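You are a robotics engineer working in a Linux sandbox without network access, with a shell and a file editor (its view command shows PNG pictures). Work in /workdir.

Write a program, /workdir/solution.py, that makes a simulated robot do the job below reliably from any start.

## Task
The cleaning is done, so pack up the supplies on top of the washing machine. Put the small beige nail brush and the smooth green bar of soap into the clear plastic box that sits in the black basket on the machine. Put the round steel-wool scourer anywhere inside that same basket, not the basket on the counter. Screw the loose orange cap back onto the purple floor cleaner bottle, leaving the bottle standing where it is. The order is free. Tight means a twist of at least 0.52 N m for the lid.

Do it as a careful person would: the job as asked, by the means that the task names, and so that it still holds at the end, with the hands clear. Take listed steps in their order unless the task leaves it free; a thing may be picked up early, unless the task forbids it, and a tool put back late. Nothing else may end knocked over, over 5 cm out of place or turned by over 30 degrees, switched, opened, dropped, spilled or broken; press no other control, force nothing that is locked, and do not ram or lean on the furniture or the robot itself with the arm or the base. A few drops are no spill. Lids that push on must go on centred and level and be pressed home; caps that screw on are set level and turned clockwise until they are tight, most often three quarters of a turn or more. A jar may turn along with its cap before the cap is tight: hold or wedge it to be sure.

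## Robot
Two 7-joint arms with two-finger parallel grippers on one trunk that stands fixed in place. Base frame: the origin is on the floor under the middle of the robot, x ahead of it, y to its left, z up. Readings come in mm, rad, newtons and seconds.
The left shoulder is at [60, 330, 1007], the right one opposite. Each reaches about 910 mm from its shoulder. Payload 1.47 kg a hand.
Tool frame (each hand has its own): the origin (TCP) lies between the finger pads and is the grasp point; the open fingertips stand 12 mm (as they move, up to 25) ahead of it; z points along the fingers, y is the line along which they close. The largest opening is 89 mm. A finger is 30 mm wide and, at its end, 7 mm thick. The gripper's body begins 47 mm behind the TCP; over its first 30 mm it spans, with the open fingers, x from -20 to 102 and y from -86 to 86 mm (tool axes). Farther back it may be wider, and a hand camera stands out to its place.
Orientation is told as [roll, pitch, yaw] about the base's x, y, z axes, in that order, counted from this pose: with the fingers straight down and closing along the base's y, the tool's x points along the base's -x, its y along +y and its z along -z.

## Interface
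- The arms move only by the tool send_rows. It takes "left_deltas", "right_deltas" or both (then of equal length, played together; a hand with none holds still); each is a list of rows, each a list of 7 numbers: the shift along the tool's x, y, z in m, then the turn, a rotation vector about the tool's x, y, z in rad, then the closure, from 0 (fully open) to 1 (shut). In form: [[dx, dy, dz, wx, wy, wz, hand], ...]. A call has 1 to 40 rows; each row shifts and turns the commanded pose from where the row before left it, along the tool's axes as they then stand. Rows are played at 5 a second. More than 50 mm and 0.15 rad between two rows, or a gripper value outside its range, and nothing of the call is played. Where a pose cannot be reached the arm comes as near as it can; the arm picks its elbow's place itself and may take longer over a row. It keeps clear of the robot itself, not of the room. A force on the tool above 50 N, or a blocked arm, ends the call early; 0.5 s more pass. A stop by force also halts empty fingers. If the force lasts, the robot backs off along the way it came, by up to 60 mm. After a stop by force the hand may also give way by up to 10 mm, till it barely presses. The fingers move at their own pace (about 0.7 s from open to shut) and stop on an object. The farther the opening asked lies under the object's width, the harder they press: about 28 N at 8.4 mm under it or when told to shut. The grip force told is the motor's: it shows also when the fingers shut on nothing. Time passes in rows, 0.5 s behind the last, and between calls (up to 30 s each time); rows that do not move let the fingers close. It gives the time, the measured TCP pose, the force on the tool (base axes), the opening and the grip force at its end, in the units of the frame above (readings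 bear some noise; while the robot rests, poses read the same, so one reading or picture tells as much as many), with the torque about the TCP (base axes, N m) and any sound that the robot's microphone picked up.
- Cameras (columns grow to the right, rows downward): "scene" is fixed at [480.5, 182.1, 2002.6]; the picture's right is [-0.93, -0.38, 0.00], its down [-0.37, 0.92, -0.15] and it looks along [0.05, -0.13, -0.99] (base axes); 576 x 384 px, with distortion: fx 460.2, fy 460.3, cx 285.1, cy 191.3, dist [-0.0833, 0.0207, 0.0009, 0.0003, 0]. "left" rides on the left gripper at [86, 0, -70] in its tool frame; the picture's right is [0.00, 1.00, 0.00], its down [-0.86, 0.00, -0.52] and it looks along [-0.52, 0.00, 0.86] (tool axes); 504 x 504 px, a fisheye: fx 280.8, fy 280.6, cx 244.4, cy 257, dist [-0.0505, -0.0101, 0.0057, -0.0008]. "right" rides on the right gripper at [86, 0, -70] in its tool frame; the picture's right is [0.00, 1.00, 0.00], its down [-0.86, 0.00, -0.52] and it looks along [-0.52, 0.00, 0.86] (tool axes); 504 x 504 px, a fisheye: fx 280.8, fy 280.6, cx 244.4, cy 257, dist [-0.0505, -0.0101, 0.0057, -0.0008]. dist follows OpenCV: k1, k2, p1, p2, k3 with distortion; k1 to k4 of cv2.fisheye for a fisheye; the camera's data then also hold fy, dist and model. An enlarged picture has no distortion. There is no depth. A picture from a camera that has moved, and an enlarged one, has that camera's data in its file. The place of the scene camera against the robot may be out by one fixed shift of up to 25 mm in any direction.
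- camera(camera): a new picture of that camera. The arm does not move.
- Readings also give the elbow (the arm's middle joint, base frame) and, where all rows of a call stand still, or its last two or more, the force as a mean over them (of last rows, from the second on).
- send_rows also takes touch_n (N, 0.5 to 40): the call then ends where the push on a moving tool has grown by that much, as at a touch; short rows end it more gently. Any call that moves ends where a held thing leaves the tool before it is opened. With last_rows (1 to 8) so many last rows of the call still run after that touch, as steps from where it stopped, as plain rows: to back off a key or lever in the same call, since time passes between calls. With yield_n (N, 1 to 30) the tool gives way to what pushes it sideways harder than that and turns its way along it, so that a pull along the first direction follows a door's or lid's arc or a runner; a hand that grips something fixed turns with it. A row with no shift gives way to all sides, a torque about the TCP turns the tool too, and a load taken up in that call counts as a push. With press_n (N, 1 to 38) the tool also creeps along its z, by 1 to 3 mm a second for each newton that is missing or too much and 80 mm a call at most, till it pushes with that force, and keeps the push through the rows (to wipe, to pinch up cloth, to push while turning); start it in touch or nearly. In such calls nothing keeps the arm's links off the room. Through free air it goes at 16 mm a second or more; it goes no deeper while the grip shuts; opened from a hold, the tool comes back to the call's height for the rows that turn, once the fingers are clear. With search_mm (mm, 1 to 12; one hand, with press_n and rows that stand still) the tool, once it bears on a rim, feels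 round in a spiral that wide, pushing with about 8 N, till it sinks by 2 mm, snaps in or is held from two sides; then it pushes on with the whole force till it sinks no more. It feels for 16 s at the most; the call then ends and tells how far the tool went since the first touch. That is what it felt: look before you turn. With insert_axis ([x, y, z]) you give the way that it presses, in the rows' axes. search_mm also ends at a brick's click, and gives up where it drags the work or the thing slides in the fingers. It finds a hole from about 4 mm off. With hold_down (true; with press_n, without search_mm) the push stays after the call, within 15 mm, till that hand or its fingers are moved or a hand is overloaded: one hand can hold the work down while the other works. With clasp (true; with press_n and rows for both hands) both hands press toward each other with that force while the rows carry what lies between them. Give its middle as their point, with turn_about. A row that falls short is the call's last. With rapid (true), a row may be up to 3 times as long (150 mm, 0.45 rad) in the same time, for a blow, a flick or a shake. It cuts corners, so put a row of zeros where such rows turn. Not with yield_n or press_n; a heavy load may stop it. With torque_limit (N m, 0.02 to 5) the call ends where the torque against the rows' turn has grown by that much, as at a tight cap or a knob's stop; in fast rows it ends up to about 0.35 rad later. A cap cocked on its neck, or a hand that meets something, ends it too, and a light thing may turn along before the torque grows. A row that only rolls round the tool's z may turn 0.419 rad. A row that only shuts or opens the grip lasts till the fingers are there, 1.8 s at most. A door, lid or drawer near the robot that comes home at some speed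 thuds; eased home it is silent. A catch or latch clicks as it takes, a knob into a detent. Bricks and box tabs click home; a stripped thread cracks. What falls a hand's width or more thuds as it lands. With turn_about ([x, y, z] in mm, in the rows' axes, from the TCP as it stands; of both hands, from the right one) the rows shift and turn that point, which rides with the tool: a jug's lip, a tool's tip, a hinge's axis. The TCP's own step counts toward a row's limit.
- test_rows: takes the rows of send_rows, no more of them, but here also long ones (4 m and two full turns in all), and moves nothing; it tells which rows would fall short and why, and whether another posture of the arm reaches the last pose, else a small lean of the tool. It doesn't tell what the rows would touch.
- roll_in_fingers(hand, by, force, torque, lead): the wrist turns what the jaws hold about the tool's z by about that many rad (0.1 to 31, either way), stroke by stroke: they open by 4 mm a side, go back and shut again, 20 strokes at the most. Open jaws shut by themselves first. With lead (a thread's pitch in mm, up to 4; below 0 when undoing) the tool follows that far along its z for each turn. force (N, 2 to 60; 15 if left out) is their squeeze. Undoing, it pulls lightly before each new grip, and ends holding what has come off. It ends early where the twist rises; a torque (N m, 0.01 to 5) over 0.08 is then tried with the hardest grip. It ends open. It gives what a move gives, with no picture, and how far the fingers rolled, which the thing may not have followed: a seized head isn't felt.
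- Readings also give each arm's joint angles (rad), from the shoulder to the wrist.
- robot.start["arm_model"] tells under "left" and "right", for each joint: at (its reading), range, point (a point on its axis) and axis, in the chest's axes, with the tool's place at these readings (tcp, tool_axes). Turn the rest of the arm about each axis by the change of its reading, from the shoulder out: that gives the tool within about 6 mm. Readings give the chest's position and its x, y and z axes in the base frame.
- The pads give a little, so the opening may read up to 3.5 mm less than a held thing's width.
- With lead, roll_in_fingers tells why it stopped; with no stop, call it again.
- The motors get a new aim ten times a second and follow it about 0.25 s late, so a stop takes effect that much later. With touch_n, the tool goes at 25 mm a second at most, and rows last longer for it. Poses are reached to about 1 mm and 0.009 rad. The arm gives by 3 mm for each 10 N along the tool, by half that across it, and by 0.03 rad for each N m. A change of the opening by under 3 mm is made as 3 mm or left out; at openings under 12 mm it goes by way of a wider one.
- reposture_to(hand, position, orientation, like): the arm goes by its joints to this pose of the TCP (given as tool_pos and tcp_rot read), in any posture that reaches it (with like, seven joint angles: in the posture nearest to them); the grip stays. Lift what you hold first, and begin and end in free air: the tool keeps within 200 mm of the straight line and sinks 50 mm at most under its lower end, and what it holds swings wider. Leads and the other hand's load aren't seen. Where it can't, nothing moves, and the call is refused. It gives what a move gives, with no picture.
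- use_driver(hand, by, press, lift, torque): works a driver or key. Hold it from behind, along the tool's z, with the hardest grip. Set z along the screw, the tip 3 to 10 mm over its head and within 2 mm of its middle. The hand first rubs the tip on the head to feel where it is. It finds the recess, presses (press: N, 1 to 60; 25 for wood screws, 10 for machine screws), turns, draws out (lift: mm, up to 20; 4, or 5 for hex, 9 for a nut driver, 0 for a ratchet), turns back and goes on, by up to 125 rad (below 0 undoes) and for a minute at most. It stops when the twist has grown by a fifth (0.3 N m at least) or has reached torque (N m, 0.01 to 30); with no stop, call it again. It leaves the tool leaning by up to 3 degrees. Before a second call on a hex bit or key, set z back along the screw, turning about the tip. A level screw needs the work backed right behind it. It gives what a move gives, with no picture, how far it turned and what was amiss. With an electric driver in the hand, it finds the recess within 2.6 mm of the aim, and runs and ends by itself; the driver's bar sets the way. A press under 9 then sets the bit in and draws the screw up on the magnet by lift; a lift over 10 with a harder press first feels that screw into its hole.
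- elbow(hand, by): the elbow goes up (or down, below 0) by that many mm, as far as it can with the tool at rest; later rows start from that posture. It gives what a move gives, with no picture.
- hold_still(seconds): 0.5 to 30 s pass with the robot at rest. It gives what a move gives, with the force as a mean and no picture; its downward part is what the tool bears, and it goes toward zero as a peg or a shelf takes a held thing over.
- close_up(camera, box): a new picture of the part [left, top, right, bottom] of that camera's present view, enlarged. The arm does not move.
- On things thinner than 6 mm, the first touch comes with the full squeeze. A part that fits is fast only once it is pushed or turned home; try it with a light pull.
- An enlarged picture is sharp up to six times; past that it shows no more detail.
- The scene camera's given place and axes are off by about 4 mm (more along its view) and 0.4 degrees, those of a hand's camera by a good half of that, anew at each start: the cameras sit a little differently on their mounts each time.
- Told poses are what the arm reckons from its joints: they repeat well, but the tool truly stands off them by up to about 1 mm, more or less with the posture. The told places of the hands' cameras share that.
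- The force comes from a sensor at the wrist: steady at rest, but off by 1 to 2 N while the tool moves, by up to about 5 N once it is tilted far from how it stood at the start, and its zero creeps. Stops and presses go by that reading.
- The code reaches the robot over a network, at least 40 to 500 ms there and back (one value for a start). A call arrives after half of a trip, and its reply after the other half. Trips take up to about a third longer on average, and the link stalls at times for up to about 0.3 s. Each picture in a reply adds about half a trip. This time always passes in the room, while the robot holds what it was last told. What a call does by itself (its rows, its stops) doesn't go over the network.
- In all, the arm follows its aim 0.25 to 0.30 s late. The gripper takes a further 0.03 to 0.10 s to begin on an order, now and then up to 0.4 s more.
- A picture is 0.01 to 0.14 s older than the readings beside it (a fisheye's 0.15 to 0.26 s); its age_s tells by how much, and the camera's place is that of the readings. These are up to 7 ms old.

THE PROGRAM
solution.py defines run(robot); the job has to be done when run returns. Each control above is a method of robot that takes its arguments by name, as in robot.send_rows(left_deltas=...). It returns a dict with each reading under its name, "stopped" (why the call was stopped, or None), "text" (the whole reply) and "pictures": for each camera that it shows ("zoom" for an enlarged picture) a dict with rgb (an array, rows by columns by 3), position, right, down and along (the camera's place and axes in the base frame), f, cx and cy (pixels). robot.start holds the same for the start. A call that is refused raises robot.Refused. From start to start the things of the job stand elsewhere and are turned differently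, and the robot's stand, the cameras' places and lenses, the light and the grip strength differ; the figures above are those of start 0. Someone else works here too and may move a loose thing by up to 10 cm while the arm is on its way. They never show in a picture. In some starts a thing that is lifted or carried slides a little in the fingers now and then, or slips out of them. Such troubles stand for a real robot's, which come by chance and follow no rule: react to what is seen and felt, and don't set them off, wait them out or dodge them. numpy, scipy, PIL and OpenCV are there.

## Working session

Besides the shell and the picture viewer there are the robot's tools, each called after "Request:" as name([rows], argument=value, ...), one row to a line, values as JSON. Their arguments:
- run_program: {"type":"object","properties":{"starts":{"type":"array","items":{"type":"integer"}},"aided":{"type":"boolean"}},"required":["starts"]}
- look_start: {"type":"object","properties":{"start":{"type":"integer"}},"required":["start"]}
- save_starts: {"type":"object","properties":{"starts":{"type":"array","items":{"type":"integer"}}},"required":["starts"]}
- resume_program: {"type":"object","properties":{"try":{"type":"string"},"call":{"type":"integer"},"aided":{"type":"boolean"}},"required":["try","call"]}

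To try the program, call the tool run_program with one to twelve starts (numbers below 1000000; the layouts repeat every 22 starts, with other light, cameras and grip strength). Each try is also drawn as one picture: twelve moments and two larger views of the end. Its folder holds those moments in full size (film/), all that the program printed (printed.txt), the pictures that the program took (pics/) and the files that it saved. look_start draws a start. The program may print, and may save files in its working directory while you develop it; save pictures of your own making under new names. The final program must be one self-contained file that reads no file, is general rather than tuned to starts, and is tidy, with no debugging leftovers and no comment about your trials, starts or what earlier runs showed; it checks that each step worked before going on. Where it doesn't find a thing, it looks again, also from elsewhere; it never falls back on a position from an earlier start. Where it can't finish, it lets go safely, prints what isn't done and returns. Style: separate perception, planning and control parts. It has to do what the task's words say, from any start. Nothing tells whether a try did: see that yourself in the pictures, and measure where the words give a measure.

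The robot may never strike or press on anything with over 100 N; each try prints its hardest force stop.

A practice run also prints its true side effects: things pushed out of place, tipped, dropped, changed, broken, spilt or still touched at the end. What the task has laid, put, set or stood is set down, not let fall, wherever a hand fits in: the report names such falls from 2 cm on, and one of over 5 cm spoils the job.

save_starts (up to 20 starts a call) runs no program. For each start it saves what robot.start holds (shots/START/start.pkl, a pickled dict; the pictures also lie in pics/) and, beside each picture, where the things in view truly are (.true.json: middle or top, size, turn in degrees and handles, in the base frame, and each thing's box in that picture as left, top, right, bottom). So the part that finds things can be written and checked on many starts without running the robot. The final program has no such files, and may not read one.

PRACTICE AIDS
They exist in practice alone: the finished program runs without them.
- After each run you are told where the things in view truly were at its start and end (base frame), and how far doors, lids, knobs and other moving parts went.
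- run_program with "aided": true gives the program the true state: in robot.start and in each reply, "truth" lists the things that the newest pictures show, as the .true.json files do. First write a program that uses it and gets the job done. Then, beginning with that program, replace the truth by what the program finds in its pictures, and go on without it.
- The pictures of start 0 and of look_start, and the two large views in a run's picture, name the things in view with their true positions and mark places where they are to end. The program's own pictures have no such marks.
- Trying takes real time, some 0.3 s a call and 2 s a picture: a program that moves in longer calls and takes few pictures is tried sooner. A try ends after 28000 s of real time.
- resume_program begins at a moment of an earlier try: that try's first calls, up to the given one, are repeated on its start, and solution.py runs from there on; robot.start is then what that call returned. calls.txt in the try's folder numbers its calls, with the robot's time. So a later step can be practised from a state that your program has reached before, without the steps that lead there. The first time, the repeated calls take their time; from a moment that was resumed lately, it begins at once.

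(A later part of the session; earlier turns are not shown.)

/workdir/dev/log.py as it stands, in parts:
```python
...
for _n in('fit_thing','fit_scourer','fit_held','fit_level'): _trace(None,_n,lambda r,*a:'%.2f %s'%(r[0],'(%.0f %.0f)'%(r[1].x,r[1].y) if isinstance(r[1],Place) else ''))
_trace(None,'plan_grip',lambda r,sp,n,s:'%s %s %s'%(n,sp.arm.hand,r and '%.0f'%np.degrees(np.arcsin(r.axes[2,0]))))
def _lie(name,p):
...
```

```bash
cd /workdir && sed -i "s/lambda r,sp,n,s:'%s %s %s'/lambda r,sp,n,*a:'%s %s %s'/" dev/log.py && cat src/a_head.py src/b_things.py src/c_geometry.py src/d1_view.py
```

```text
"""Pack up the cleaning supplies on the washing machine and cap the floor cleaner.

Parts: what is known of the things, geometry, perception, planning, control, and the job itself.
Lengths are in mm, angles in rad, forces in N, and everything is in the robot's base frame.
"""
import itertools
from dataclasses import dataclass, field, replace

import cv2
import numpy as np
from scipy import ndimage
from scipy.spatial.transform import Rotation

HANDS = ("left", "right")
OTHER = {"left": "right", "right": "left"}
CAMERAS = ("scene", *HANDS)


class Trouble(Exception):
    """A step did not go as planned."""


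class Refusal(Trouble):
    """The robot would not make a move."""


class NoWay(Trouble):
    """No free way was found for a move."""


# ======================================================================================
# What the things are like
# ======================================================================================

TOP_Z = 850.0                          # height of the machine's top
MACHINE_HALF = (280.0, 297.0)          # half its depth (front to back) and half its width
BACK_GAP, SIDE_GAP = 45.0, 170.0       # room between it and the walls behind it and to its left
COUNTER_GAP, COUNTER_Z = 90.0, 1130.0  # room to its right, and the height of the clutter there
LID_HANDLE = (-152.0, 0.0, 40.0, 105.0, 9.0)   # middle (u, v), half sizes and height of the lid's raised handle

BOX_FLOOR_Z, BOX_RIM_Z = 858.0, 920.0
BOX_FLOOR_HALF, BOX_RIM_HALF, BOX_CORNER = (84.5, 49.5), (94.5, 59.5), 20.0
BASKET_FLOOR_Z, BASKET_RIM_Z = 855.0, 996.0
BASKET_FLOOR_HALF, BASKET_RIM_HALF, BASKET_CORNER = (138.0, 102.0), (156.0, 120.0), 58.0
BASKET_HANDLE_REACH = 191.0
BOX_OFFSET = 24.0                      # the cloth leaves the box this far off the basket's middle
CLOTH_HALF_LENGTH, CLOTH_BULGE = 120.0, 8.0

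NECK_Z = 1098.0
MOUTH_HEIGHT, MOUTH_RADIUS = 234.5, 16.5
# height above the machine, half-width and half-thickness of the bottle
BOTTLE_PROFILE = np.array([(0, 46.2, 27.7), (8, 47.7, 28), (80, 50, 29), (120, 50.6, 29.7), (145, 50, 30.5), (165, 47, 29.2),
                           (185, 38.8, 26), (205, 27.5, 21.3), (222, 16.5, 16.5), (MOUTH_HEIGHT, 16, 16)])


@dataclass(frozen=True)
class Shape:
    """A small thing as it lies: a slab with rounded corners."""
    length: float
    width: float
    height: float
    corner: float
    tip_height: float      # how far over its underside the fingertips stay
    profile: tuple = ()    # heights on its coloured part, each with how far the side is set in there

    @property
    def round(self):
        return self.length == self.width

    def sag(self, pitch):
        """How much lower it reaches when it is pitched about its middle."""
        return (self.height * (abs(np.cos(pitch)) - 1) + self.length * abs(np.sin(pitch))) / 2


SHAPES = {"soap": Shape(87, 56.6, 30, 22.5, 6, ((0, 10), (2, 5), (7, 1.5), (15, 0), (23, 1.5), (28, 5), (30, 10))),
          "brush": Shape(95, 36, 34, 12, 11, ((18, 1), (20, 0), (31, 0), (34, 3))),
          "cap": Shape(38.8, 38.8, 24, 19.4, 6, ((0, 0), (22, 0), (23.4, 0.6), (24, 2))),
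          "scourer": Shape(74, 74, 35, 37, 7)}


# ======================================================================================
# Geometry
# ======================================================================================

X, Y, Z = np.eye(3)
FINGERS_DOWN = np.diag([-1.0, 1.0, -1.0])


def turn(axis, angle):
    """Rotation matrices about one unit axis, for an angle or an array of angles."""
    k = np.cross(np.eye(3), axis)
    angle = np.asarray(angle, float)[..., None, None]
    return np.eye(3) + np.sin(angle) * k + (1 - np.cos(angle)) * (k @ k)


def tool_axes(yaw, pitch=0.0, roll=0.0):
    """Tool orientation over a thing whose length lies along yaw: pitched about the closing line, then rolled."""
    return turn(Z, yaw) @ turn(X, roll) @ turn(Y, pitch) @ FINGERS_DOWN


def roll_pitch_yaw(axes):
    """A tool orientation as the robot tells it."""
    spin = axes @ FINGERS_DOWN
    yaw = np.arctan2(spin[1, 0], spin[0, 0])
    rest = turn(Z, -yaw) @ spin
    return [float(np.arctan2(-rest[1, 2], rest[1, 1])), float(np.arctan2(-rest[2, 0], rest[0, 0])), float(yaw)]


def rotation_between(start, end):
    """Rotation vector(s), in base axes, that take one orientation to another."""
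    return Rotation.from_matrix(end @ np.swapaxes(start, -1, -2)).as_rotvec()


def wrap(angle, period=2 * np.pi):
    return (angle + period / 2) % period - period / 2


def quarter_turns(angle):
    return float(np.round(angle / (np.pi / 2)) * np.pi / 2)


def unit(vector):
    return vector / np.linalg.norm(vector, axis=-1, keepdims=True)


def outline_distance(u, v, half_u, half_v, corner):
    """Signed distance from a rounded rectangle's outline; below zero inside."""
    du, dv = np.abs(u) - half_u + corner, np.abs(v) - half_v + corner
    return np.hypot(np.maximum(du, 0), np.maximum(dv, 0)) + np.minimum(np.maximum(du, dv), 0) - corner


def outline(half_u, half_v, corner, spacing):
    """Evenly spaced points on a rounded rectangle, and its outward normals there."""
    angles = np.concatenate([np.linspace(k, k + 1, 12) for k in range(4)]) * np.pi / 2
    signs = np.repeat([(1, 1), (-1, 1), (-1, -1), (1, -1)], 12, axis=0)
    normals = np.stack([np.cos(angles), np.sin(angles)], 1)
    dense = np.hstack([signs * (half_u - corner, half_v - corner) + corner * normals, normals])
    dense = np.vstack([dense, dense[:1]])
    along = np.r_[0, np.cumsum(np.linalg.norm(np.diff(dense[:, :2], axis=0), axis=1) + 1e-9)]
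    at = np.linspace(0, along[-1], int(np.ceil(along[-1] / spacing)), endpoint=False)
    even = np.stack([np.interp(at, along, column) for column in dense.T], 1)
    return even[:, :2], unit(even[:, 2:])


@dataclass(frozen=True)
class Place:
    """Where something stands, seen from above, and the height of what it stands on."""
    x: float
    y: float
    yaw: float = 0.0
    z: float = TOP_Z
    pitch: float = 0.0      # how a thing that has tumbled is turned about its middle
    roll: float = 0.0

    @property
    def xy(self):
        return np.array([self.x, self.y])

    @property
    def upright(self):
        return self.pitch == self.roll == 0

    def local(self, points):
        """Coordinates of points along and across this place's direction."""
        dx, dy = points[..., 0] - self.x, points[..., 1] - self.y
        c, s = np.cos(self.yaw), np.sin(self.yaw)
        return c * dx + s * dy, c * dy - s * dx

    def point(self, u, v, z):
        """Base-frame point(s) at u along and v across this place's direction, at height z."""
        c, s = np.cos(self.yaw), np.sin(self.yaw)
        return np.stack(np.broadcast_arrays(self.x + c * u - s * v, self.y + s * u + c * v, z), -1).astype(float)

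    def shifted(self, u, v, yaw=0.0, z=None):
        x, y, _ = self.point(u, v, 0.0)
        return Place(float(x), float(y), self.yaw + yaw, self.z if z is None else z)


def place_of(position, axes, z):
    """The place of something whose length lies along the first of its axes."""
    return Place(float(position[0]), float(position[1]), float(np.arctan2(axes[1, 0], axes[0, 0])), z)


def apart(one, other):
    """How far two places are apart, seen from above."""
    return float(np.linalg.norm(one.xy - other.xy))


def twist(old, new):
    """The least turn from one place to another for something that looks the same from both ends."""
    return float(wrap(new.yaw - old.yaw, np.pi))


def moved_with(pose, old, new):
    """A pose (position, axes) that has gone along with something from its old place to its new one."""
    spin = turn(Z, twist(old, new))
    return new.point(0, 0, 0) + spin @ (pose[0] - old.point(0, 0, 0)), spin @ pose[1]


# ======================================================================================
# Perception: pictures, top views and contours
# ======================================================================================

class View:
    """One picture with its camera. Colour is told as tone, redness and blueness, all of them logarithms."""

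    def __init__(self, picture, shift=(0.0, 0.0, 0.0), tint=(0.0, 0.0)):
        self.axes = Rotation.from_matrix(np.array([picture["right"], picture["down"], picture["along"]], float)).as_matrix()
        self.eye = np.array(picture["position"], float) + shift @ self.axes
        self.focal = np.array([picture["f"], picture.get("fy", picture["f"])], float)
        self.middle = np.array([picture["cx"], picture["cy"]], float)
        self.model, self.dist = picture.get("model"), picture.get("dist")
        rgb = np.asarray(picture["rgb"], np.float32) + 4
        self.size = np.array(rgb.shape[1::-1])
        self.tone = np.log(rgb.mean(2))
        logs = np.log(cv2.GaussianBlur(rgb, (0, 0), 0.8))
        self.redness = logs[..., 0] - logs[..., 1] - np.float32(tint[0])
        self.blueness = logs[..., 2] - logs[..., 1] - np.float32(tint[1])
        self.glare = ramp(np.exp(logs[..., 0]), 209, 239)     # where red is cut off, so that redness tells nothing
        self.colour = np.dstack([0.5 * self.tone, 2 * self.redness, 0.6 * self.blueness])

    def project(self, points):
        """Pixel (column, row) of base-frame points."""
        local = (points - self.eye) @ self.axes.T
        flat = local[..., :2] / np.maximum(local[..., 2:], 1e-3)
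        radius = np.linalg.norm(flat, axis=-1, keepdims=True) + 1e-9
        if self.model == "fisheye":
            angle = np.arctan(radius)
            flat = flat / radius * angle * np.polyval([*self.dist[::-1], 1], angle ** 2)
        elif self.model:
            k1, k2, p1, p2, k3 = self.dist
            squared = np.minimum(radius, 1.2) ** 2
            flat = flat * (np.polyval([k3, k2, k1, 1], squared) + 2 * flat @ [[p2], [p1]]) + squared * (p2, p1)
        return flat * self.focal + self.middle

    def margin(self, points):
        """How far inside the picture points lie, in pixels."""
        pixels = self.project(points)
        inside = np.minimum(pixels, self.size - 1 - pixels).min(-1)
        if self.model == "fisheye":
            inside = np.minimum(inside, 0.56 * self.size[0] - np.linalg.norm(pixels - self.middle, axis=-1))
        return inside

    def scale(self, point):
        """Pixels for each mm at a point."""
        across = np.cross(unit(point - self.eye), self.axes[:2])
        return float(np.linalg.norm(self.project(point + across) - self.project(point), axis=1).mean())


def sample(image, pixels):
    """An image's values at pixels (rows, columns, 2)."""
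    pixels = np.clip(pixels, -10, 5000).astype(np.float32)
    return cv2.remap(image, pixels[..., 0], pixels[..., 1], cv2.INTER_LINEAR, borderMode=cv2.BORDER_REPLICATE)


class TopView:
    """A square of the level plane at height z round a place, as a picture shows it, in cells."""

    def __init__(self, view, place, half, z, cell):
        self.view, self.place, self.cell = view, place, cell
        self.u, self.v = grid(half, cell)
        self.points = place.point(self.u, self.v, z)
        self.pixels, self.seen = view.project(self.points), view.margin(self.points) > 0

    def of(self, image):
        blur = 0.4 * self.cell * self.view.scale(self.points[len(self.u) // 2, len(self.u) // 2])
        return sample(cv2.GaussianBlur(image, (0, 0), min(blur, 8)) if blur > 0.6 else image, self.pixels)

    def smooth(self, values, width):
        return cv2.GaussianBlur(values, (0, 0), width / self.cell)

    def match(self, values, pattern):
        """How well a pattern fits the values with its middle at each cell."""
        return cv2.filter2D(np.float32(values * self.seen), -1, np.float32(pattern), borderType=cv2.BORDER_CONSTANT)

    def scan(self, layers, patterns, half, yaws):
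        """The best fit at each cell of patterns(u, v), one for each layer, turned by any of the yaws; and that yaw."""
        u, v = grid(half, self.cell)
        turned = (patterns(*Place(0, 0, yaw).local(np.stack([u, v], -1))) for yaw in yaws)
        scores = np.array([sum(map(self.match, layers, pattern)) for pattern in turned])
        return scores.max(0), np.asarray(yaws)[scores.argmax(0)]

    def peaks(self, score, yaw, spacing, count=1):
        """The best cells as (score, place), each at least so far from the others."""
        score, yaw, found = score.copy(), np.broadcast_to(yaw, score.shape), []
        while len(found) < count and score.max() > 0:
            at = np.unravel_index(score.argmax(), score.shape)
            distance = np.hypot(self.u - self.u[at], self.v - self.v[at])
            weight = np.maximum(score - 0.9 * score[at], 0) * (distance < 3 * self.cell)
            u, v = (np.average(axis, weights=weight) for axis in (self.u, self.v))
            found.append((float(score[at]), self.place.shifted(u, v, yaw[at])))
            score[distance < spacing] = 0
        return found


def grid(half, cell):
    steps = np.arange(-(half // cell), half // cell + 1) * cell
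    return np.meshgrid(steps, steps, indexing="ij")


def band(distance, start, end):
    """Weights that add up to one over the cells whose distance lies between start and end."""
    weights = np.clip(np.minimum(distance - start, end - distance) / 3 + 0.5, 0, 1)
    return weights / weights.sum()


def ramp(values, zero, one):
    return np.clip((values - zero) / (one - zero), 0, 1)


def contour_marks(view, image, model, values, spread, reach, line):
    """Where an image has an edge (or a bright line) near the outline of a convex model.

    For spots all round the outline: how each moves outward with the model's values, how far out
    the edge lies, both in mm, and how clear it is, from 0 to 1.
    """
    nudges = 0.01 * np.vstack([np.zeros(len(spread)), np.diag(spread)])
    points = np.array([model(values + nudge) for nudge in nudges])
    middle = points[0].mean(0)
    frame = np.linalg.svd([middle - view.eye])[2]
    local = (points[0] - view.eye) @ frame.T
    flat = 1000 * local[:, 1:] / local[:, :1]
    hull = cv2.convexHull(np.float32(flat), returnPoints=False)[:, 0]
    hull = np.r_[hull, hull[0]]
    along = np.r_[0, np.cumsum(np.linalg.norm(np.diff(flat[hull], axis=0), axis=1))]
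    side, share = np.divmod(np.interp(np.linspace(0, along[-1], 100, endpoint=False), along, np.arange(len(hull))), 1)
    starts, ends = points[:, hull[side.astype(int)]], points[:, hull[side.astype(int) + 1]]
    spots = starts + share[:, None] * (ends - starts)
    normals = unit(np.cross(ends[0] - starts[0], spots[0] - view.eye))
    normals *= np.sign(((spots[0] - middle) * normals).sum(1, keepdims=True))
    motion = ((spots[1:] - spots[0]) * normals).sum(2).T / (0.01 * spread)

    pixel = 1 / view.scale(middle)
    step = max(reach / 16, 0.35 * pixel)
    width, count = max(round(max(0.2 * reach, 1.3 * pixel) / step), 2), max(int(reach / step), 4)
    offsets = step * np.arange(-count - 2 * width, count + 2 * width + 1)
    profile = sample(image, view.project(spots[0, :, None] + offsets[:, None] * normals[:, None]))
    profile = ndimage.gaussian_filter1d(profile, width / 2.5, axis=1)
    if line:
        strength = profile[:, 2 * width:-2 * width] - np.maximum(profile[:, :-4 * width], profile[:, 4 * width:])
    else:
        strength = profile[:, width:-3 * width] - profile[:, 3 * width:-width]
        strength = np.linalg.norm(strength, axis=2) if strength.ndim == 3 else strength
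    offsets = offsets[2 * width:-2 * width]
    best = (strength * (1 - 0.4 * (offsets / offsets[-1]) ** 2)).argmax(1)
    peak = strength[np.arange(len(best)), best]
    summit = np.maximum(strength - 0.7 * peak[:, None], 1e-6) * (np.abs(offsets - offsets[best, None]) < 2 * width * step)
    return motion, summit @ offsets / summit.sum(1), ramp(peak, 0.08, 0.4) * (view.margin(spots[0]) > 2), np.full(len(best), pixel)


def fit_contour(sights, model, guess, spread, reaches=(12, 6, 3, 2), line=False):
    """Fit a convex model's values to (view, image) pairs; also gives the share of its outline that is borne out."""
    guess, spread = np.array(guess, float), np.array(spread, float)
    values = guess.copy()
    for reach in reaches:
        marks = [contour_marks(view, image, model, values, spread, reach, line) for view, image in sights]
        motion, offset, clarity, pixel = map(np.concatenate, zip(*marks))
        tolerance, change = 0.35 * reach + 0.5 * pixel, np.zeros(len(values))
        for looseness in (3, 2, 1.5, 1, 1):
            support = clarity / (1 + ((offset - motion @ change) / (looseness * tolerance)) ** 2) ** 2
            weighted = motion.T * support / (1 + pixel ** 2) / 4
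            change = np.linalg.solve(weighted @ motion + np.diag(spread ** -2.0), weighted @ offset + (guess - values) / spread ** 2)
        values += change
    return values, float(support.mean())
```

```bash
cd /workdir && cat src/d2_find.py src/d3_eyes.py
```

```text
# ======================================================================================
# Perception: finding the machine and what stands on it
# ======================================================================================

# The fields of the machine's top in the order that they cover each other: from u to u, from v to v, tone and blueness.
TOP_FIELDS = ((-277, 280, -287, 308, 0.9, -0.4), (-179, 223, -222, 237, -0.7, -0.1), (118, 223, -222, 237, -0.5, 0.7),
              (223, 280, -222, 237, 0.6, 0.1), (-262, -180, -220, 222, 0.6, 0.1), (-179, -99, -205, 225, 0.1, 0.2),
              (-227, -192, -95, 52, -0.9, 0.1), (-179, -105, -95, 110, 1.2, 0.0), (-147, -115, -85, 100, -1.0, 0.4))
ROUGH_SLOPE = 0.03      # a surface whose tone changes by more than this for each mm is rough


def locate_machine(view, near, reach, yaws, cell):
    """The best fit of the fields of the machine's top within reach of a place: (score, place)."""
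    top = TopView(view, near, reach + 400, TOP_Z + 2, cell)

    def detail(values):
        return np.clip(top.smooth(values, 0.8 * cell) - top.smooth(values, 6 * cell), -0.5, 0.5)

    def patterns(u, v):
        painted = np.zeros((2, *u.shape), np.float32)
        for u0, u1, v0, v1, *colour in TOP_FIELDS:
            cover = ramp(np.minimum(u - u0, u1 - u), -cell / 2, cell / 2) * ramp(np.minimum(v - v0, v1 - v), -cell / 2, cell / 2)
            painted += cover * (np.reshape(colour, (2, 1, 1)) - painted)
        details = np.array([detail(layer) for layer in painted])
        return details / (details ** 2).sum()

    score, yaw = top.scan([detail(top.of(view.tone)), detail(top.of(view.blueness))], patterns, 440, yaws)
    return top.peaks(score * (np.hypot(top.u, top.v) < reach), yaw, reach)[0]


def colour_cast(view, machine):
    """The redness and blueness that a camera shows for the white handle of the machine's lid."""
    bar = machine.point(*np.meshgrid(np.arange(-173, -155, 4), np.arange(-80, 100, 6)), TOP_Z + 7)
    tone, redness, blueness = (sample(layer, view.project(bar)) for layer in (view.tone, view.redness, view.blueness))
    bright = tone >= np.percentile(tone, 65)
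    return np.array([np.median(redness[bright]), np.median(blueness[bright])])


def likeness(view, name):
    """How much each pixel has the colour of a thing, from 0 to 1."""
    red, blue = view.redness, view.blueness
    if name == "soap":
        return ramp(np.minimum(-red, 0.05 - blue), 0.0, 0.25)
    if name == "bottle":
        return ramp(np.minimum(1.4 * red, blue), 0.05, 0.4)
    bright = ramp(view.tone - np.log(0.5 * np.exp(np.percentile(view.tone, 90)) + 60), -1.5, -0.9)
    if name == "cap":
        return ramp(np.minimum(2.2 * red + 0.5 * view.glare * ramp(blue, -0.2, -0.4), 0.15 - blue), 0.35, 0.8) * bright
    wood = ramp(red + 0.3 * blue, -0.02, 0.11) * ramp(blue, -0.03, -0.2) * ramp(blue, -0.95, -0.7) * bright
    return np.maximum(wood, 0.6 * view.glare * ramp(blue, 0.0, -0.08) * ramp(blue, -0.35, -0.25))


def speckle(top):
    """How strongly the tone varies round each cell, and that variation's doubled direction as a complex number."""
    tone = top.of(top.view.tone)
    du, dv = np.gradient(tone - top.smooth(tone, 3 * top.cell))
    total, straight, slanted = (top.smooth(part, 2.2 * top.cell) for part in (du * du + dv * dv, du * du - dv * dv, 2 * du * dv))
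    return total, straight + 1j * slanted


def grey_speckle(view):
    """How much each pixel looks like steel wool from afar: grey, not black, and speckled rather than striped."""
    du, dv = np.gradient(cv2.GaussianBlur(view.tone, (0, 0), 0.7))
    total, straight, slanted = (cv2.GaussianBlur(part, (0, 0), 1.5) for part in (du * du + dv * dv, du * du - dv * dv, 2 * du * dv))
    speckled = ramp(np.sqrt(np.maximum(total - np.hypot(straight, slanted), 0)), 0.005, 0.03)
    tinted = np.hypot(cv2.GaussianBlur(view.redness, (0, 0), 1), 0.5 * cv2.GaussianBlur(view.blueness, (0, 0), 1))
    level = view.tone - np.percentile(view.tone, 90)
    return speckled * ramp(tinted, 0.14, 0.06) * ramp(cv2.GaussianBlur(level, (0, 0), 1.5), -2.0, -1.4)


def fit_scourer(view, guess, reach):
    """The middle from which the scourer's dense wires run out to all sides: (share of its ring that shows them, place)."""
    top = TopView(view, guess, reach + 40, guess.z + 29, max(0.5, 0.9 / view.scale(guess.point(0, 0, guess.z))))
    total, direction = speckle(top)
    tangle = ramp(np.sqrt(np.maximum(total - np.abs(direction), 0)), 0.045, 0.085)
    direction /= total + 0.03 ** 2
    u, v = grid(38, top.cell)
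    angle, ring = np.arctan2(v, u), band(np.hypot(u, v), 12, 33)
    sectors = []
    for middle in np.arange(6) * np.pi / 3:
        weights = ring * (np.abs(wrap(angle - middle)) < np.pi / 6) * 6
        sectors.append(-top.match(direction.real, weights * np.cos(2 * angle)) - top.match(direction.imag, weights * np.sin(2 * angle)))
    score = np.sort(sectors, 0)[:4].mean(0) * ramp(top.match(tangle, ring), 0.5, 0.8) * (np.hypot(top.u, top.v) < reach)
    return (top.peaks(score, 0.0, reach) or [(0.0, guess)])[0]


def skin(name, pitch=0.0, roll=0.0):
    """Points on the coloured part of a thing, from the middle of its underside as it would stand upright."""
    shape = SHAPES[name]
    rim, normals = outline(shape.length / 2, shape.width / 2, shape.corner, 3.0)
    points = np.vstack([np.column_stack([rim - inset * normals, np.full(len(rim), height)]) for height, inset in shape.profile])
    return (points - shape.height / 2 * Z) @ (turn(Y, pitch) @ turn(X, roll)).T + shape.height / 2 * Z


def bottle_skin(place):
    """Points on the bottle; its body is a little squarer than an ellipse."""
    angle = np.linspace(0, 2 * np.pi, 48, endpoint=False)
    height, half_u, half_v = BOTTLE_PROFILE.T[..., None]
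    power = np.where(half_u > half_v, 0.8, 1.0)
    u, v = (half * np.sign(wave) * np.abs(wave) ** power for half, wave in ((half_u, np.cos(angle)), (half_v, np.sin(angle))))
    return place.point(u, v, place.z + height).reshape(-1, 3)


def past_bottle(view, bottle):
    """Which pixels the bottle, with its orange label, does not cover."""
    mask = np.ones(view.tone.shape, np.float32)
    if bottle is not None:
        points = bottle_skin(bottle)
        points = points[view.margin(points) > -60]
        if len(points):
            cv2.fillConvexPoly(mask, cv2.convexHull(np.int32(view.project(points))), 0)
    return mask


def spot_thing(view, world, name, near, reach, count=1):
    """Where on the machine a picture has a thing's colour and shape, or the scourer's speckle: (score, place), best first."""
    shape = SHAPES[name]
    top = TopView(view, near, reach + 70, near.z + 0.7 * shape.height, 3.0)
    image = (grey_speckle(view) if name == "scourer" else likeness(view, name)) * past_bottle(view, world.bottle)

    def patterns(u, v):
        distance = outline_distance(u, v, shape.length / 2, shape.width / 2, shape.corner)
        return [band(distance, -99, -3) - 0.7 * band(distance, 6, 18)]

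    score, yaw = top.scan([top.of(image)], patterns, 66, [0.0] if shape.round else np.arange(18) * np.pi / 18)
    inside = (world.top_gap(top.points * (1, 1, 0)) < 0) & (np.hypot(top.u, top.v) < reach)
    return top.peaks(score * inside, yaw, 55.0, count)


def fit_solid(sights, model, guess, spread, reaches=(14, 7, 3)):
    """Fit a thing's pose to (view, image) pairs, then to the sharpest edges: (share of its outline that the images bear out, values)."""
    values, share = fit_contour(sights, model, guess, spread, reaches)
    return share, fit_contour([(view, view.colour) for view, _ in sights], model, values, spread, (2, 1.3))[0]


def fit_thing(view, name, guess, by_colour=True):
    """Where a thing lies, near a guess, by its colour or else by any edges: (share, place)."""
    points, image = skin(name, guess.pitch, guess.roll), likeness(view, name) if by_colour else view.colour
    share, (x, y, _, yaw, *_) = fit_solid(
        [(view, image)], lambda p: points @ (turn(Z, p[3]) @ turn(Y, p[4]) @ turn(X, p[5])).T + p[:3],
        (guess.x, guess.y, guess.z, guess.yaw, 0, 0), (15, 15, 3, 0.3, 0.06, 0.03))
    return share, replace(guess, x=x, y=y, yaw=guess.yaw if SHAPES[name].round else yaw)


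def underside_sign(view, name, centre, axes):
    """Above zero where the side that should be a thing's underside is rough, as bristles and the inside of a cap are;
    below zero where it is smooth, and zero where it is out of sight. The centre is that of the coloured part."""
    u, v = (axis.ravel() for axis in np.meshgrid(np.linspace(-1, 1, 25), np.linspace(-1, 1, 25)))
    facing = unit(centre - view.eye) @ axes[:, 2]
    if name == "brush":
        patch, shown = np.column_stack([35 * u, 9 * v, np.full(len(u), -18)]), ramp(facing, -0.5, -0.2)
    else:
        patch, shown = np.column_stack([13 * u, 13 * v, np.full(len(u), -12)])[np.hypot(u, v) < 1], ramp(facing, 0.1, 0.4)
    scale = view.scale(centre)
    slope = np.hypot(*np.gradient(cv2.GaussianBlur(view.tone, (0, 0), max(0.4 * scale, 0.8)))) * scale
    return shown * np.log(sample(slope, view.project(centre + patch @ axes.T)[None]).mean() / ROUGH_SLOPE)


def fit_tumbled(views, name, guess):
    """Where and how a thing lies that may have come to rest any way up, and on top of something: (share, place)."""
    shape, sights = SHAPES[name], [(view, likeness(view, name)) for view in views]
    waist = (shape.profile[0][0] + shape.height) / 2
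    points = skin(name) - waist * Z

    def fit(start):
        share, values = fit_solid(sights, lambda p: points @ (Rotation.from_rotvec(p[3:]).as_matrix() @ start).T + p[:3],
                                  (guess.x, guess.y, guess.z + 20, 0, 0, 0), (20, 20, 20, 0.4, 0.4, 0.4), (22, 12, 6, 3))
        return share, values[:3], Rotation.from_rotvec(values[3:]).as_matrix() @ start

    leans = [(0, 0), *((yaw, 45) for yaw in range(0, 360, 60)), (0, 90), (60, 90), (120, 90)]
    starts = ([turn(Z, yaw) @ turn(Y, pitch) for yaw, pitch in np.radians(leans)] if shape.round
              else turn(Z, guess.yaw) @ turn(X, np.radians((0, 45, -45, 90))))
    share, centre, axes = max(map(fit, starts), key=lambda fit: fit[0])
    axes = max(axes, axes @ turn(X, np.pi),
               key=lambda axes: axes[2, 2] if name == "soap" else sum(underside_sign(view, name, centre, axes) for view in views))
    x, y, z = centre + (shape.height / 2 - waist) * axes[:, 2] - shape.height / 2 * Z
    if shape.round:
        roll = np.pi * (axes[2, 2] < -0.2)
        top = axes[:, 2] * np.cos(roll)
        yaw, pitch = np.arctan2(top[1], top[0]), np.arccos(top[2])
    else:
        yaw, pitch, roll = Rotation.from_matrix(axes).as_euler("ZYX")
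    if abs(pitch) < 0.17 and abs(wrap(roll, np.pi / 2)) < 0.2:
        pitch, roll = 0.0, quarter_turns(roll)
    floor = guess.z + shape.sag(pitch) * shape.round
    return share, Place(x, y, yaw, z if abs(z - floor) > 7 else floor, pitch, roll)


def fit_held(view, grip, position, axes):
    """How a thing sits in the fingers of a tool at this pose: (share, grip)."""
    points, image = skin(grip.name, roll=grip.roll), likeness(view, grip.name)

    def slid(p):
        return replace(grip, foot=turn(Y, p[3]) @ grip.foot + p[:3], axes=turn(Y, p[3]) @ grip.axes)

    def model(p):
        return position + (slid(p).foot + points @ slid(p).axes.T) @ axes.T

    starts = [(0, 0, 0, 0), (0, 0, 0, 0.2), (0, 0, 0, -0.2), (0, 0, 0, 0.4), (0, 0, 0, -0.4), (14, 0, 0, 0), (-14, 0, 0, 0), (0, 0, 12, 0)]
    fits = [fit_solid([(view, image)], model, start, (8, 3, 5, 0.06)) for start in starts]
    share, values = max(fits, key=lambda fit: fit[0] - 0.25 * abs(fit[1][3]) - 0.003 * np.linalg.norm(fit[1][:3]))
    return share, slid(values)


def bright_lines(top):
    tone = top.of(top.view.tone)
    return ramp(tone - cv2.morphologyEx(tone, cv2.MORPH_OPEN, np.ones((5, 5))), 0.1, 0.7)


def darkness(top):
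    """How dark it is round each cell, from 0 to 1, against the bright parts of the picture."""
    return ramp(top.smooth(top.of(top.view.tone), 7) - np.percentile(top.view.tone, 90), -0.8, -1.3)


def spot_box(view, near, reach, yaws, count):
    """Where a picture has a bright line on black that is shaped like the clear box's rim, best first."""
    top = TopView(view, near, reach + 130, BOX_RIM_Z, 3.0)

    def patterns(u, v):
        distance = outline_distance(u, v, *BOX_RIM_HALF, BOX_CORNER)
        return [band(distance, -4, 4) - band(np.abs(distance), 9, 20)]

    score, yaw = top.scan([bright_lines(top) * darkness(top)], patterns, 130, yaws)
    return [place for _, place in top.peaks(score * (np.hypot(top.u, top.v) < reach), yaw, 40, count)]


def fit_box(view, guess):
    """Where the box stands, near a guess: (share of its rim that shows as a bright line with black round it, place)."""
    rim, normals = outline(*BOX_RIM_HALF, BOX_CORNER, 4.0)
    (x, y, yaw, z), _ = fit_contour([(view, view.tone)], lambda p: Place(*p[:3]).point(*rim.T, p[3]),
                                    (guess.x, guess.y, guess.yaw, BOX_RIM_Z), (15, 15, 0.2, 1.5), (14, 8, 5, 5), line=True)
    box = Place(x, y, yaw)
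    across = box.point(*(rim + np.arange(-12, 25, 1.5)[:, None, None] * normals).transpose(2, 0, 1), z)
    tone = sample(view.tone, view.project(across))
    inner, line, outer = tone[:4].mean(0), tone[6:11].max(0), np.log(np.exp(tone[13:]).mean(0))
    shown = ramp(line - np.maximum(inner, outer), 0.1, 0.35) * ramp(outer - np.percentile(view.tone, 90), -1.1, -1.5)
    return float(np.mean(shown * (view.margin(across[8]) > 2))), box


def locate_basket(view, box):
    """The basket round the box, from above: dark up to its rim, with the striped cloth across one long side."""
    top = TopView(view, box, 290, BASKET_RIM_Z, 3.0)
    plain = cv2.medianBlur(top.of(view.tone), 5)
    edges = np.clip(plain - top.smooth(plain, 9), -0.2, 0.2) * 5
    cream = ramp(top.of(view.blueness), -0.05, -0.2) * ramp(top.of(view.redness), 0.12, 0.04)

    def patterns(u, v):
        distance = outline_distance(u, v, *BASKET_RIM_HALF, BASKET_CORNER) - 4
        cloth = (np.abs(u) < CLOTH_HALF_LENGTH - 15) & (v > 0)
        return [(band(distance, 0, 10) - band(distance, -10, 0)) * ~cloth, 8 * band(distance, -16, 4) * cloth]

    found = []
    for side in (0, np.pi):
        score, yaw = top.scan([edges, bright_lines(top) * cream], patterns, 220, side + np.radians(np.arange(-12, 13, 4)))
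        usual = box.shifted(0, 0, side).shifted(0, BOX_OFFSET)
        off = np.hypot(*usual.local(top.points))
        score = 1 + score - np.minimum(off / 50, 0.4) - 2 * np.abs(yaw - side)
        found += [(fit, usual if apart(place, usual) < 20 else place) for fit, place in top.peaks(score * (off < 60), yaw, 60)]
    return max(found, key=lambda peak: peak[0])[1]


def fit_bottle(views, guess, yaws=(0.0,), reaches=(12, 6, 4)):
    """Where the bottle stands, near a guess: (share, place)."""
    sights = [(view, likeness(view, "bottle")) for view in views]

    def model(p):
        points = bottle_skin(Place(*p[:3]))
        return points + np.outer(points[:, 2] - TOP_Z - 130, (p[3], p[4], 0))

    fits = [fit_contour(sights, model, (guess.x, guess.y, guess.yaw + yaw, 0, 0), (25, 25, 0.6, 0.015, 0.015), reaches) for yaw in yaws]
    values, share = max(fits, key=lambda fit: fit[1])
    return share, Place(*values[:3])


def locate_bottle(views, near, reach):
    """The place where all views show purple from the bottle's foot up to its neck: (share, place)."""
    score = 0
    for view in views:
        purple = likeness(view, "bottle")
        for height, radius in ((8, 30), (160, 30), (222, 20)):
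            top = TopView(view, near, reach + 40, TOP_Z + height, 5.0)
            score = score + top.match(top.of(purple), band(np.hypot(*grid(40, 5.0)), -9, radius))
    found = top.peaks(score * (np.hypot(top.u, top.v) < reach), 0.0, reach)
    return fit_bottle(views, found[0][1], np.arange(4) * np.pi / 4, (30, 20, 12, 6, 4)) if found else (0.0, near)


def fit_level(view, points):
    """How far something at a known height lies beside its model's points, by its sharpest edges: (share, shift)."""
    fits = [fit_contour([(view, view.colour)], lambda p: points + p, (u, v, 0), (8, 8, 0.5), (5, 3, 2, 1.3))
            for u, v in ((0, 0), (5, 0), (-5, 0), (0, 5), (0, -5))]
    shift, share = max(fits, key=lambda fit: fit[1] - 0.02 * np.linalg.norm(fit[0]))
    return share, shift * (1, 1, 0)


# ======================================================================================
# Perception: keeping track of the scene
# ======================================================================================

SURE = 1.3      # a thing that shows this many times as clearly as it must is not looked for any farther


class Camera:
    """One camera with its latest whole view, and what has been learnt of its shift (in its own axes) and its tint."""

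    def __init__(self, body, name):
        self.body, self.name = body, name
        self.shift, self.tint = np.zeros(3), np.zeros(2)
        self.view = View(body.readings["pictures"][name])

    def look(self):
        self.view = View(self.body.call("camera", camera=self.name)["pictures"][self.name], self.shift, self.tint)

    def close_up(self, point, radius):
        """An enlarged view of a ball round a point, or the whole view if the point is not well inside it."""
        if self.view.margin(point) < 12:
            return self.view
        middle, half = self.view.project(point), max(radius * self.view.scale(point), 32)
        box = np.clip([middle - half, middle + half], 0, self.view.size - 1).astype(int).ravel().tolist()
        return View(self.body.call("close_up", camera=self.name, box=box)["pictures"]["zoom"], self.shift, self.tint)

    def close_up_of(self, name, place):
        shape = SHAPES[name]
        return self.close_up(place.point(0, 0, place.z + shape.height / 2), shape.length / 2 + 32)

    def surer(self, known, seen):
        """The place to keep: the distant scene camera overrules what is known only where something has clearly moved."""
        unmoved = known is not None and apart(known, seen) < 14 and abs(twist(known, seen)) < 0.25
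        return known if self.name == "scene" and unmoved else seen


class Eyes:
    """Looks with the robot's cameras and keeps the world up to date."""

    def __init__(self, body):
        self.body = body
        self.cameras = {name: Camera(body, name) for name in CAMERAS}
        self.world = World(self.calibrate())
        self.doubted = set()    # the things that may lie any way up

    def calibrate(self):
        """Find the machine, and by it each camera's tint and the scene camera's shift against the robot."""
        for camera in self.cameras.values():
            score, rough = locate_machine(camera.view, Place(550, 0), 550, np.radians(np.arange(-90, 91, 4)), 10.0)
            if score > 0.25:
                break
        else:
            raise Trouble("the washing machine is not to be seen")
        rough = locate_machine(camera.view, rough, 50, np.radians(np.arange(-3, 3.5, 0.5)), 4.0)[1]
        fits = {name: locate_machine(camera.view, rough, 50, [0.0], 4.0) for name, camera in self.cameras.items()}
        for name, camera in self.cameras.items():
            camera.tint = colour_cast(camera.view, fits[name][1])
        trust = [1e-4 if name == "scene" else max(score - 0.15, 0) for name, (score, _) in fits.items()]
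        middle = np.average([place.xy for _, place in fits.values()], 0, trust)
        scene = self.cameras["scene"]
        scene.shift = scene.view.axes[:, :2] @ (middle - fits["scene"][1].xy)
        return Place(*middle, rough.yaw)

    def nearest_cameras(self):
        middle = self.world.machine.point(0, 0, TOP_Z)
        return [*sorted(HANDS, key=lambda hand: np.linalg.norm(self.body.pose(hand)[0] - middle)), "scene"]

    def missing(self, names, cameras=None):
        """Look with the cameras in turn for all that is named, till it is found for sure; gives what none of them shows."""
        clarity = dict.fromkeys(names, 0.0)
        for camera in map(self.cameras.get, cameras or self.nearest_cameras()):
            doubtful = [name for name in names if clarity[name] < SURE]
            if doubtful:
                camera.look()
                clarity.update({name: self.find(camera, name, clarity[name]) for name in doubtful})
        return [name for name in names if not clarity[name]]

    def find(self, camera, name, to_beat=0.0):
        """Look for something in a camera's latest view; gives how clearly it has been seen so far, or zero."""
        if name in SHAPES:
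            return self.find_thing(camera, name, to_beat) or self.confirm_thing(camera, name)
        return SURE * (self.find_box(camera) if name == "box" else self.find_bottle(camera))

    def find_box(self, camera):
        """The farther from its known place the box seems to be, the more of its rim has to show."""
        world, known = self.world, self.world.box
        searches = [(known, 130, np.arange(-32, 33, 4))] if known else []
        for near, reach, yaws in searches + [(world.machine, 330, np.arange(0, 180, 4))]:
            guesses = [known] * (near is known) + spot_box(camera.view, near, reach, np.radians(yaws), 4)
            share, box = max((fit_box(camera.view, guess) for guess in guesses), key=lambda fit: fit[0], default=(0.0, None))
            if share > (0.78 if near is not known else 0.55 if apart(known, box) > 25 else 0.35):
                if known:
                    world.move_box(camera.surer(known, box))
                else:
                    world.box, world.basket = box, locate_basket(camera.view, box)
                return True
        return False

    def find_bottle(self, camera):
        world, known = self.world, self.world.bottle
        fits = [fit_bottle([camera.view], known)] if known else []
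        share, guess = max(fits + [locate_bottle([camera.view], world.machine, 400)], key=lambda fit: fit[0])
        if share > 0.2:
            share, guess = fit_bottle([camera.close_up(guess.point(0, 0, TOP_Z + 130), 150)], guess, (0.0, 0.3, -0.3))
        if share > 0.35:
            world.bottle = camera.surer(known, guess)
        return share > 0.35 or (share > 0.25 and known is not None and apart(known, guess) < 15)

    def check_bottle(self):
        """Measure the bottle with both hands' cameras, which see it from two sides."""
        if not self.missing(["bottle"]):
            for hand in HANDS:
                self.cameras[hand].look()
            share, bottle = fit_bottle([self.cameras[hand].view for hand in HANDS], self.world.bottle, (0.0, 0.2, -0.2))
            if share > 0.28:
                self.world.bottle = bottle
                return
        raise Trouble("the bottle is no longer there")

    def find_thing(self, camera, name, to_beat):
        world, known, doubted = self.world, self.world.things.get(name), name in self.doubted
        count, least_score, least_share = (6, 0.0, 0.15) if name == "scourer" else (4, 0.2, 0.5) if doubted else (2, 0.35, 0.5)
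        hard_to_spot = known and (name == "scourer" or not known.upright or known.z != world.support_z(known.xy))
        for near, reach in ([(known, 130)] if known else []) + [(world.machine, 400)]:
            spots = spot_thing(camera.view, world, name, near, reach, count)
            guesses = [replace(place, z=world.support_z(place.xy)) for score, place in spots if score > least_score]
            for guess in [known] * bool(hard_to_spot and near is known and not doubted) + guesses:
                view = camera.close_up_of(name, guess)
                if name == "scourer":
                    share, place = fit_scourer(view, guess, 30) if view.scale(guess.point(0, 0, guess.z)) > 0.9 else (0.0, guess)
                else:
                    share, place = fit_tumbled([view], name, guess) if doubted else fit_thing(view, name, guess)
                if share / least_share > max(to_beat, 1) and (doubted or not world.taken(name, place)):
                    world.things[name], to_beat = camera.surer(known, place), share / least_share
                    if to_beat > SURE or (known and apart(known, place) < 25):
                        return to_beat
        return to_beat

    def note_lie(self, name, views):
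        """Tell how a thing lies by close views of it from several sides."""
        guess = self.world.things.pop(name)
        share, place = fit_tumbled(views, name, replace(guess, z=self.world.support_z(guess.xy)))
        if share < 0.4:
            raise Trouble(f"what looked like the {name} is something else")
        self.world.things[name] = place

    def confirm_thing(self, camera, name):
        """Glare can take a thing's colour; then its edges alone may show that it still lies where it was."""
        known = self.world.things.get(name)
        if known is None or name == "scourer":
            return 0.0
        share, place = fit_thing(camera.close_up_of(name, known), name, known, by_colour=False)
        if share < 0.6 or apart(known, place) > 12:
            return 0.0
        self.world.things[name] = camera.surer(known, place)
        return 1.0

    def check_grip(self, hand, grip):
        """How a thing now sits in the fingers, by the hand's latest view; as they centre it, it shows that camera's shift too."""
        if grip.name in ("scourer", "cap"):
            return grip
        camera = self.cameras[hand]
        share, seen = fit_held(camera.view, grip, *self.body.pose(hand))
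        if share < 0.3:
            return grip
        aside = np.clip(camera.shift[0] - seen.foot[1], -5, 5) - camera.shift[0]
        camera.shift[0] += aside
        camera.view.eye += aside * camera.view.axes[0]
        seen = replace(seen, foot=seen.foot * (1, 0, 1))
        slid = np.linalg.norm(seen.middle - grip.middle) > 2.5 or np.linalg.norm(rotation_between(grip.axes, seen.axes)) > 0.08
        return seen if slid else grip

    def aim_cap(self, hand, grip):
        """Where to bring the held cap; seeing it and the bottle's mouth in one view cancels that camera's own errors."""
        camera, (foot, axes) = self.cameras[hand], grip.thing_pose(*self.body.pose(hand))
        mouth = self.world.bottle.point(0, 0, TOP_Z + MOUTH_HEIGHT)
        rim = outline(MOUTH_RADIUS, MOUTH_RADIUS, MOUTH_RADIUS, 1.5)[0] @ np.eye(2, 3)
        camera.look()
        cap_share, cap_shift = fit_level(camera.close_up(foot + 12 * axes[:, 2], 40), foot + skin("cap") @ axes.T)
        mouth_share, mouth_shift = fit_level(camera.close_up(mouth, 40), mouth + rim)
        return (mouth + mouth_shift * (mouth_share > 0.3) - cap_shift * (cap_share > 0.3))[:2]

    def cap_on_neck(self, name):
        """Where a camera shows the cap on the bottle's neck, or None."""
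        camera, neck = self.cameras[name], replace(self.world.bottle, z=NECK_Z - CAP_SINK)
        camera.look()
        share, place = fit_thing(camera.close_up_of("cap", neck), "cap", neck)
        return place if share > 0.45 and apart(place, neck) < 15 else None
```

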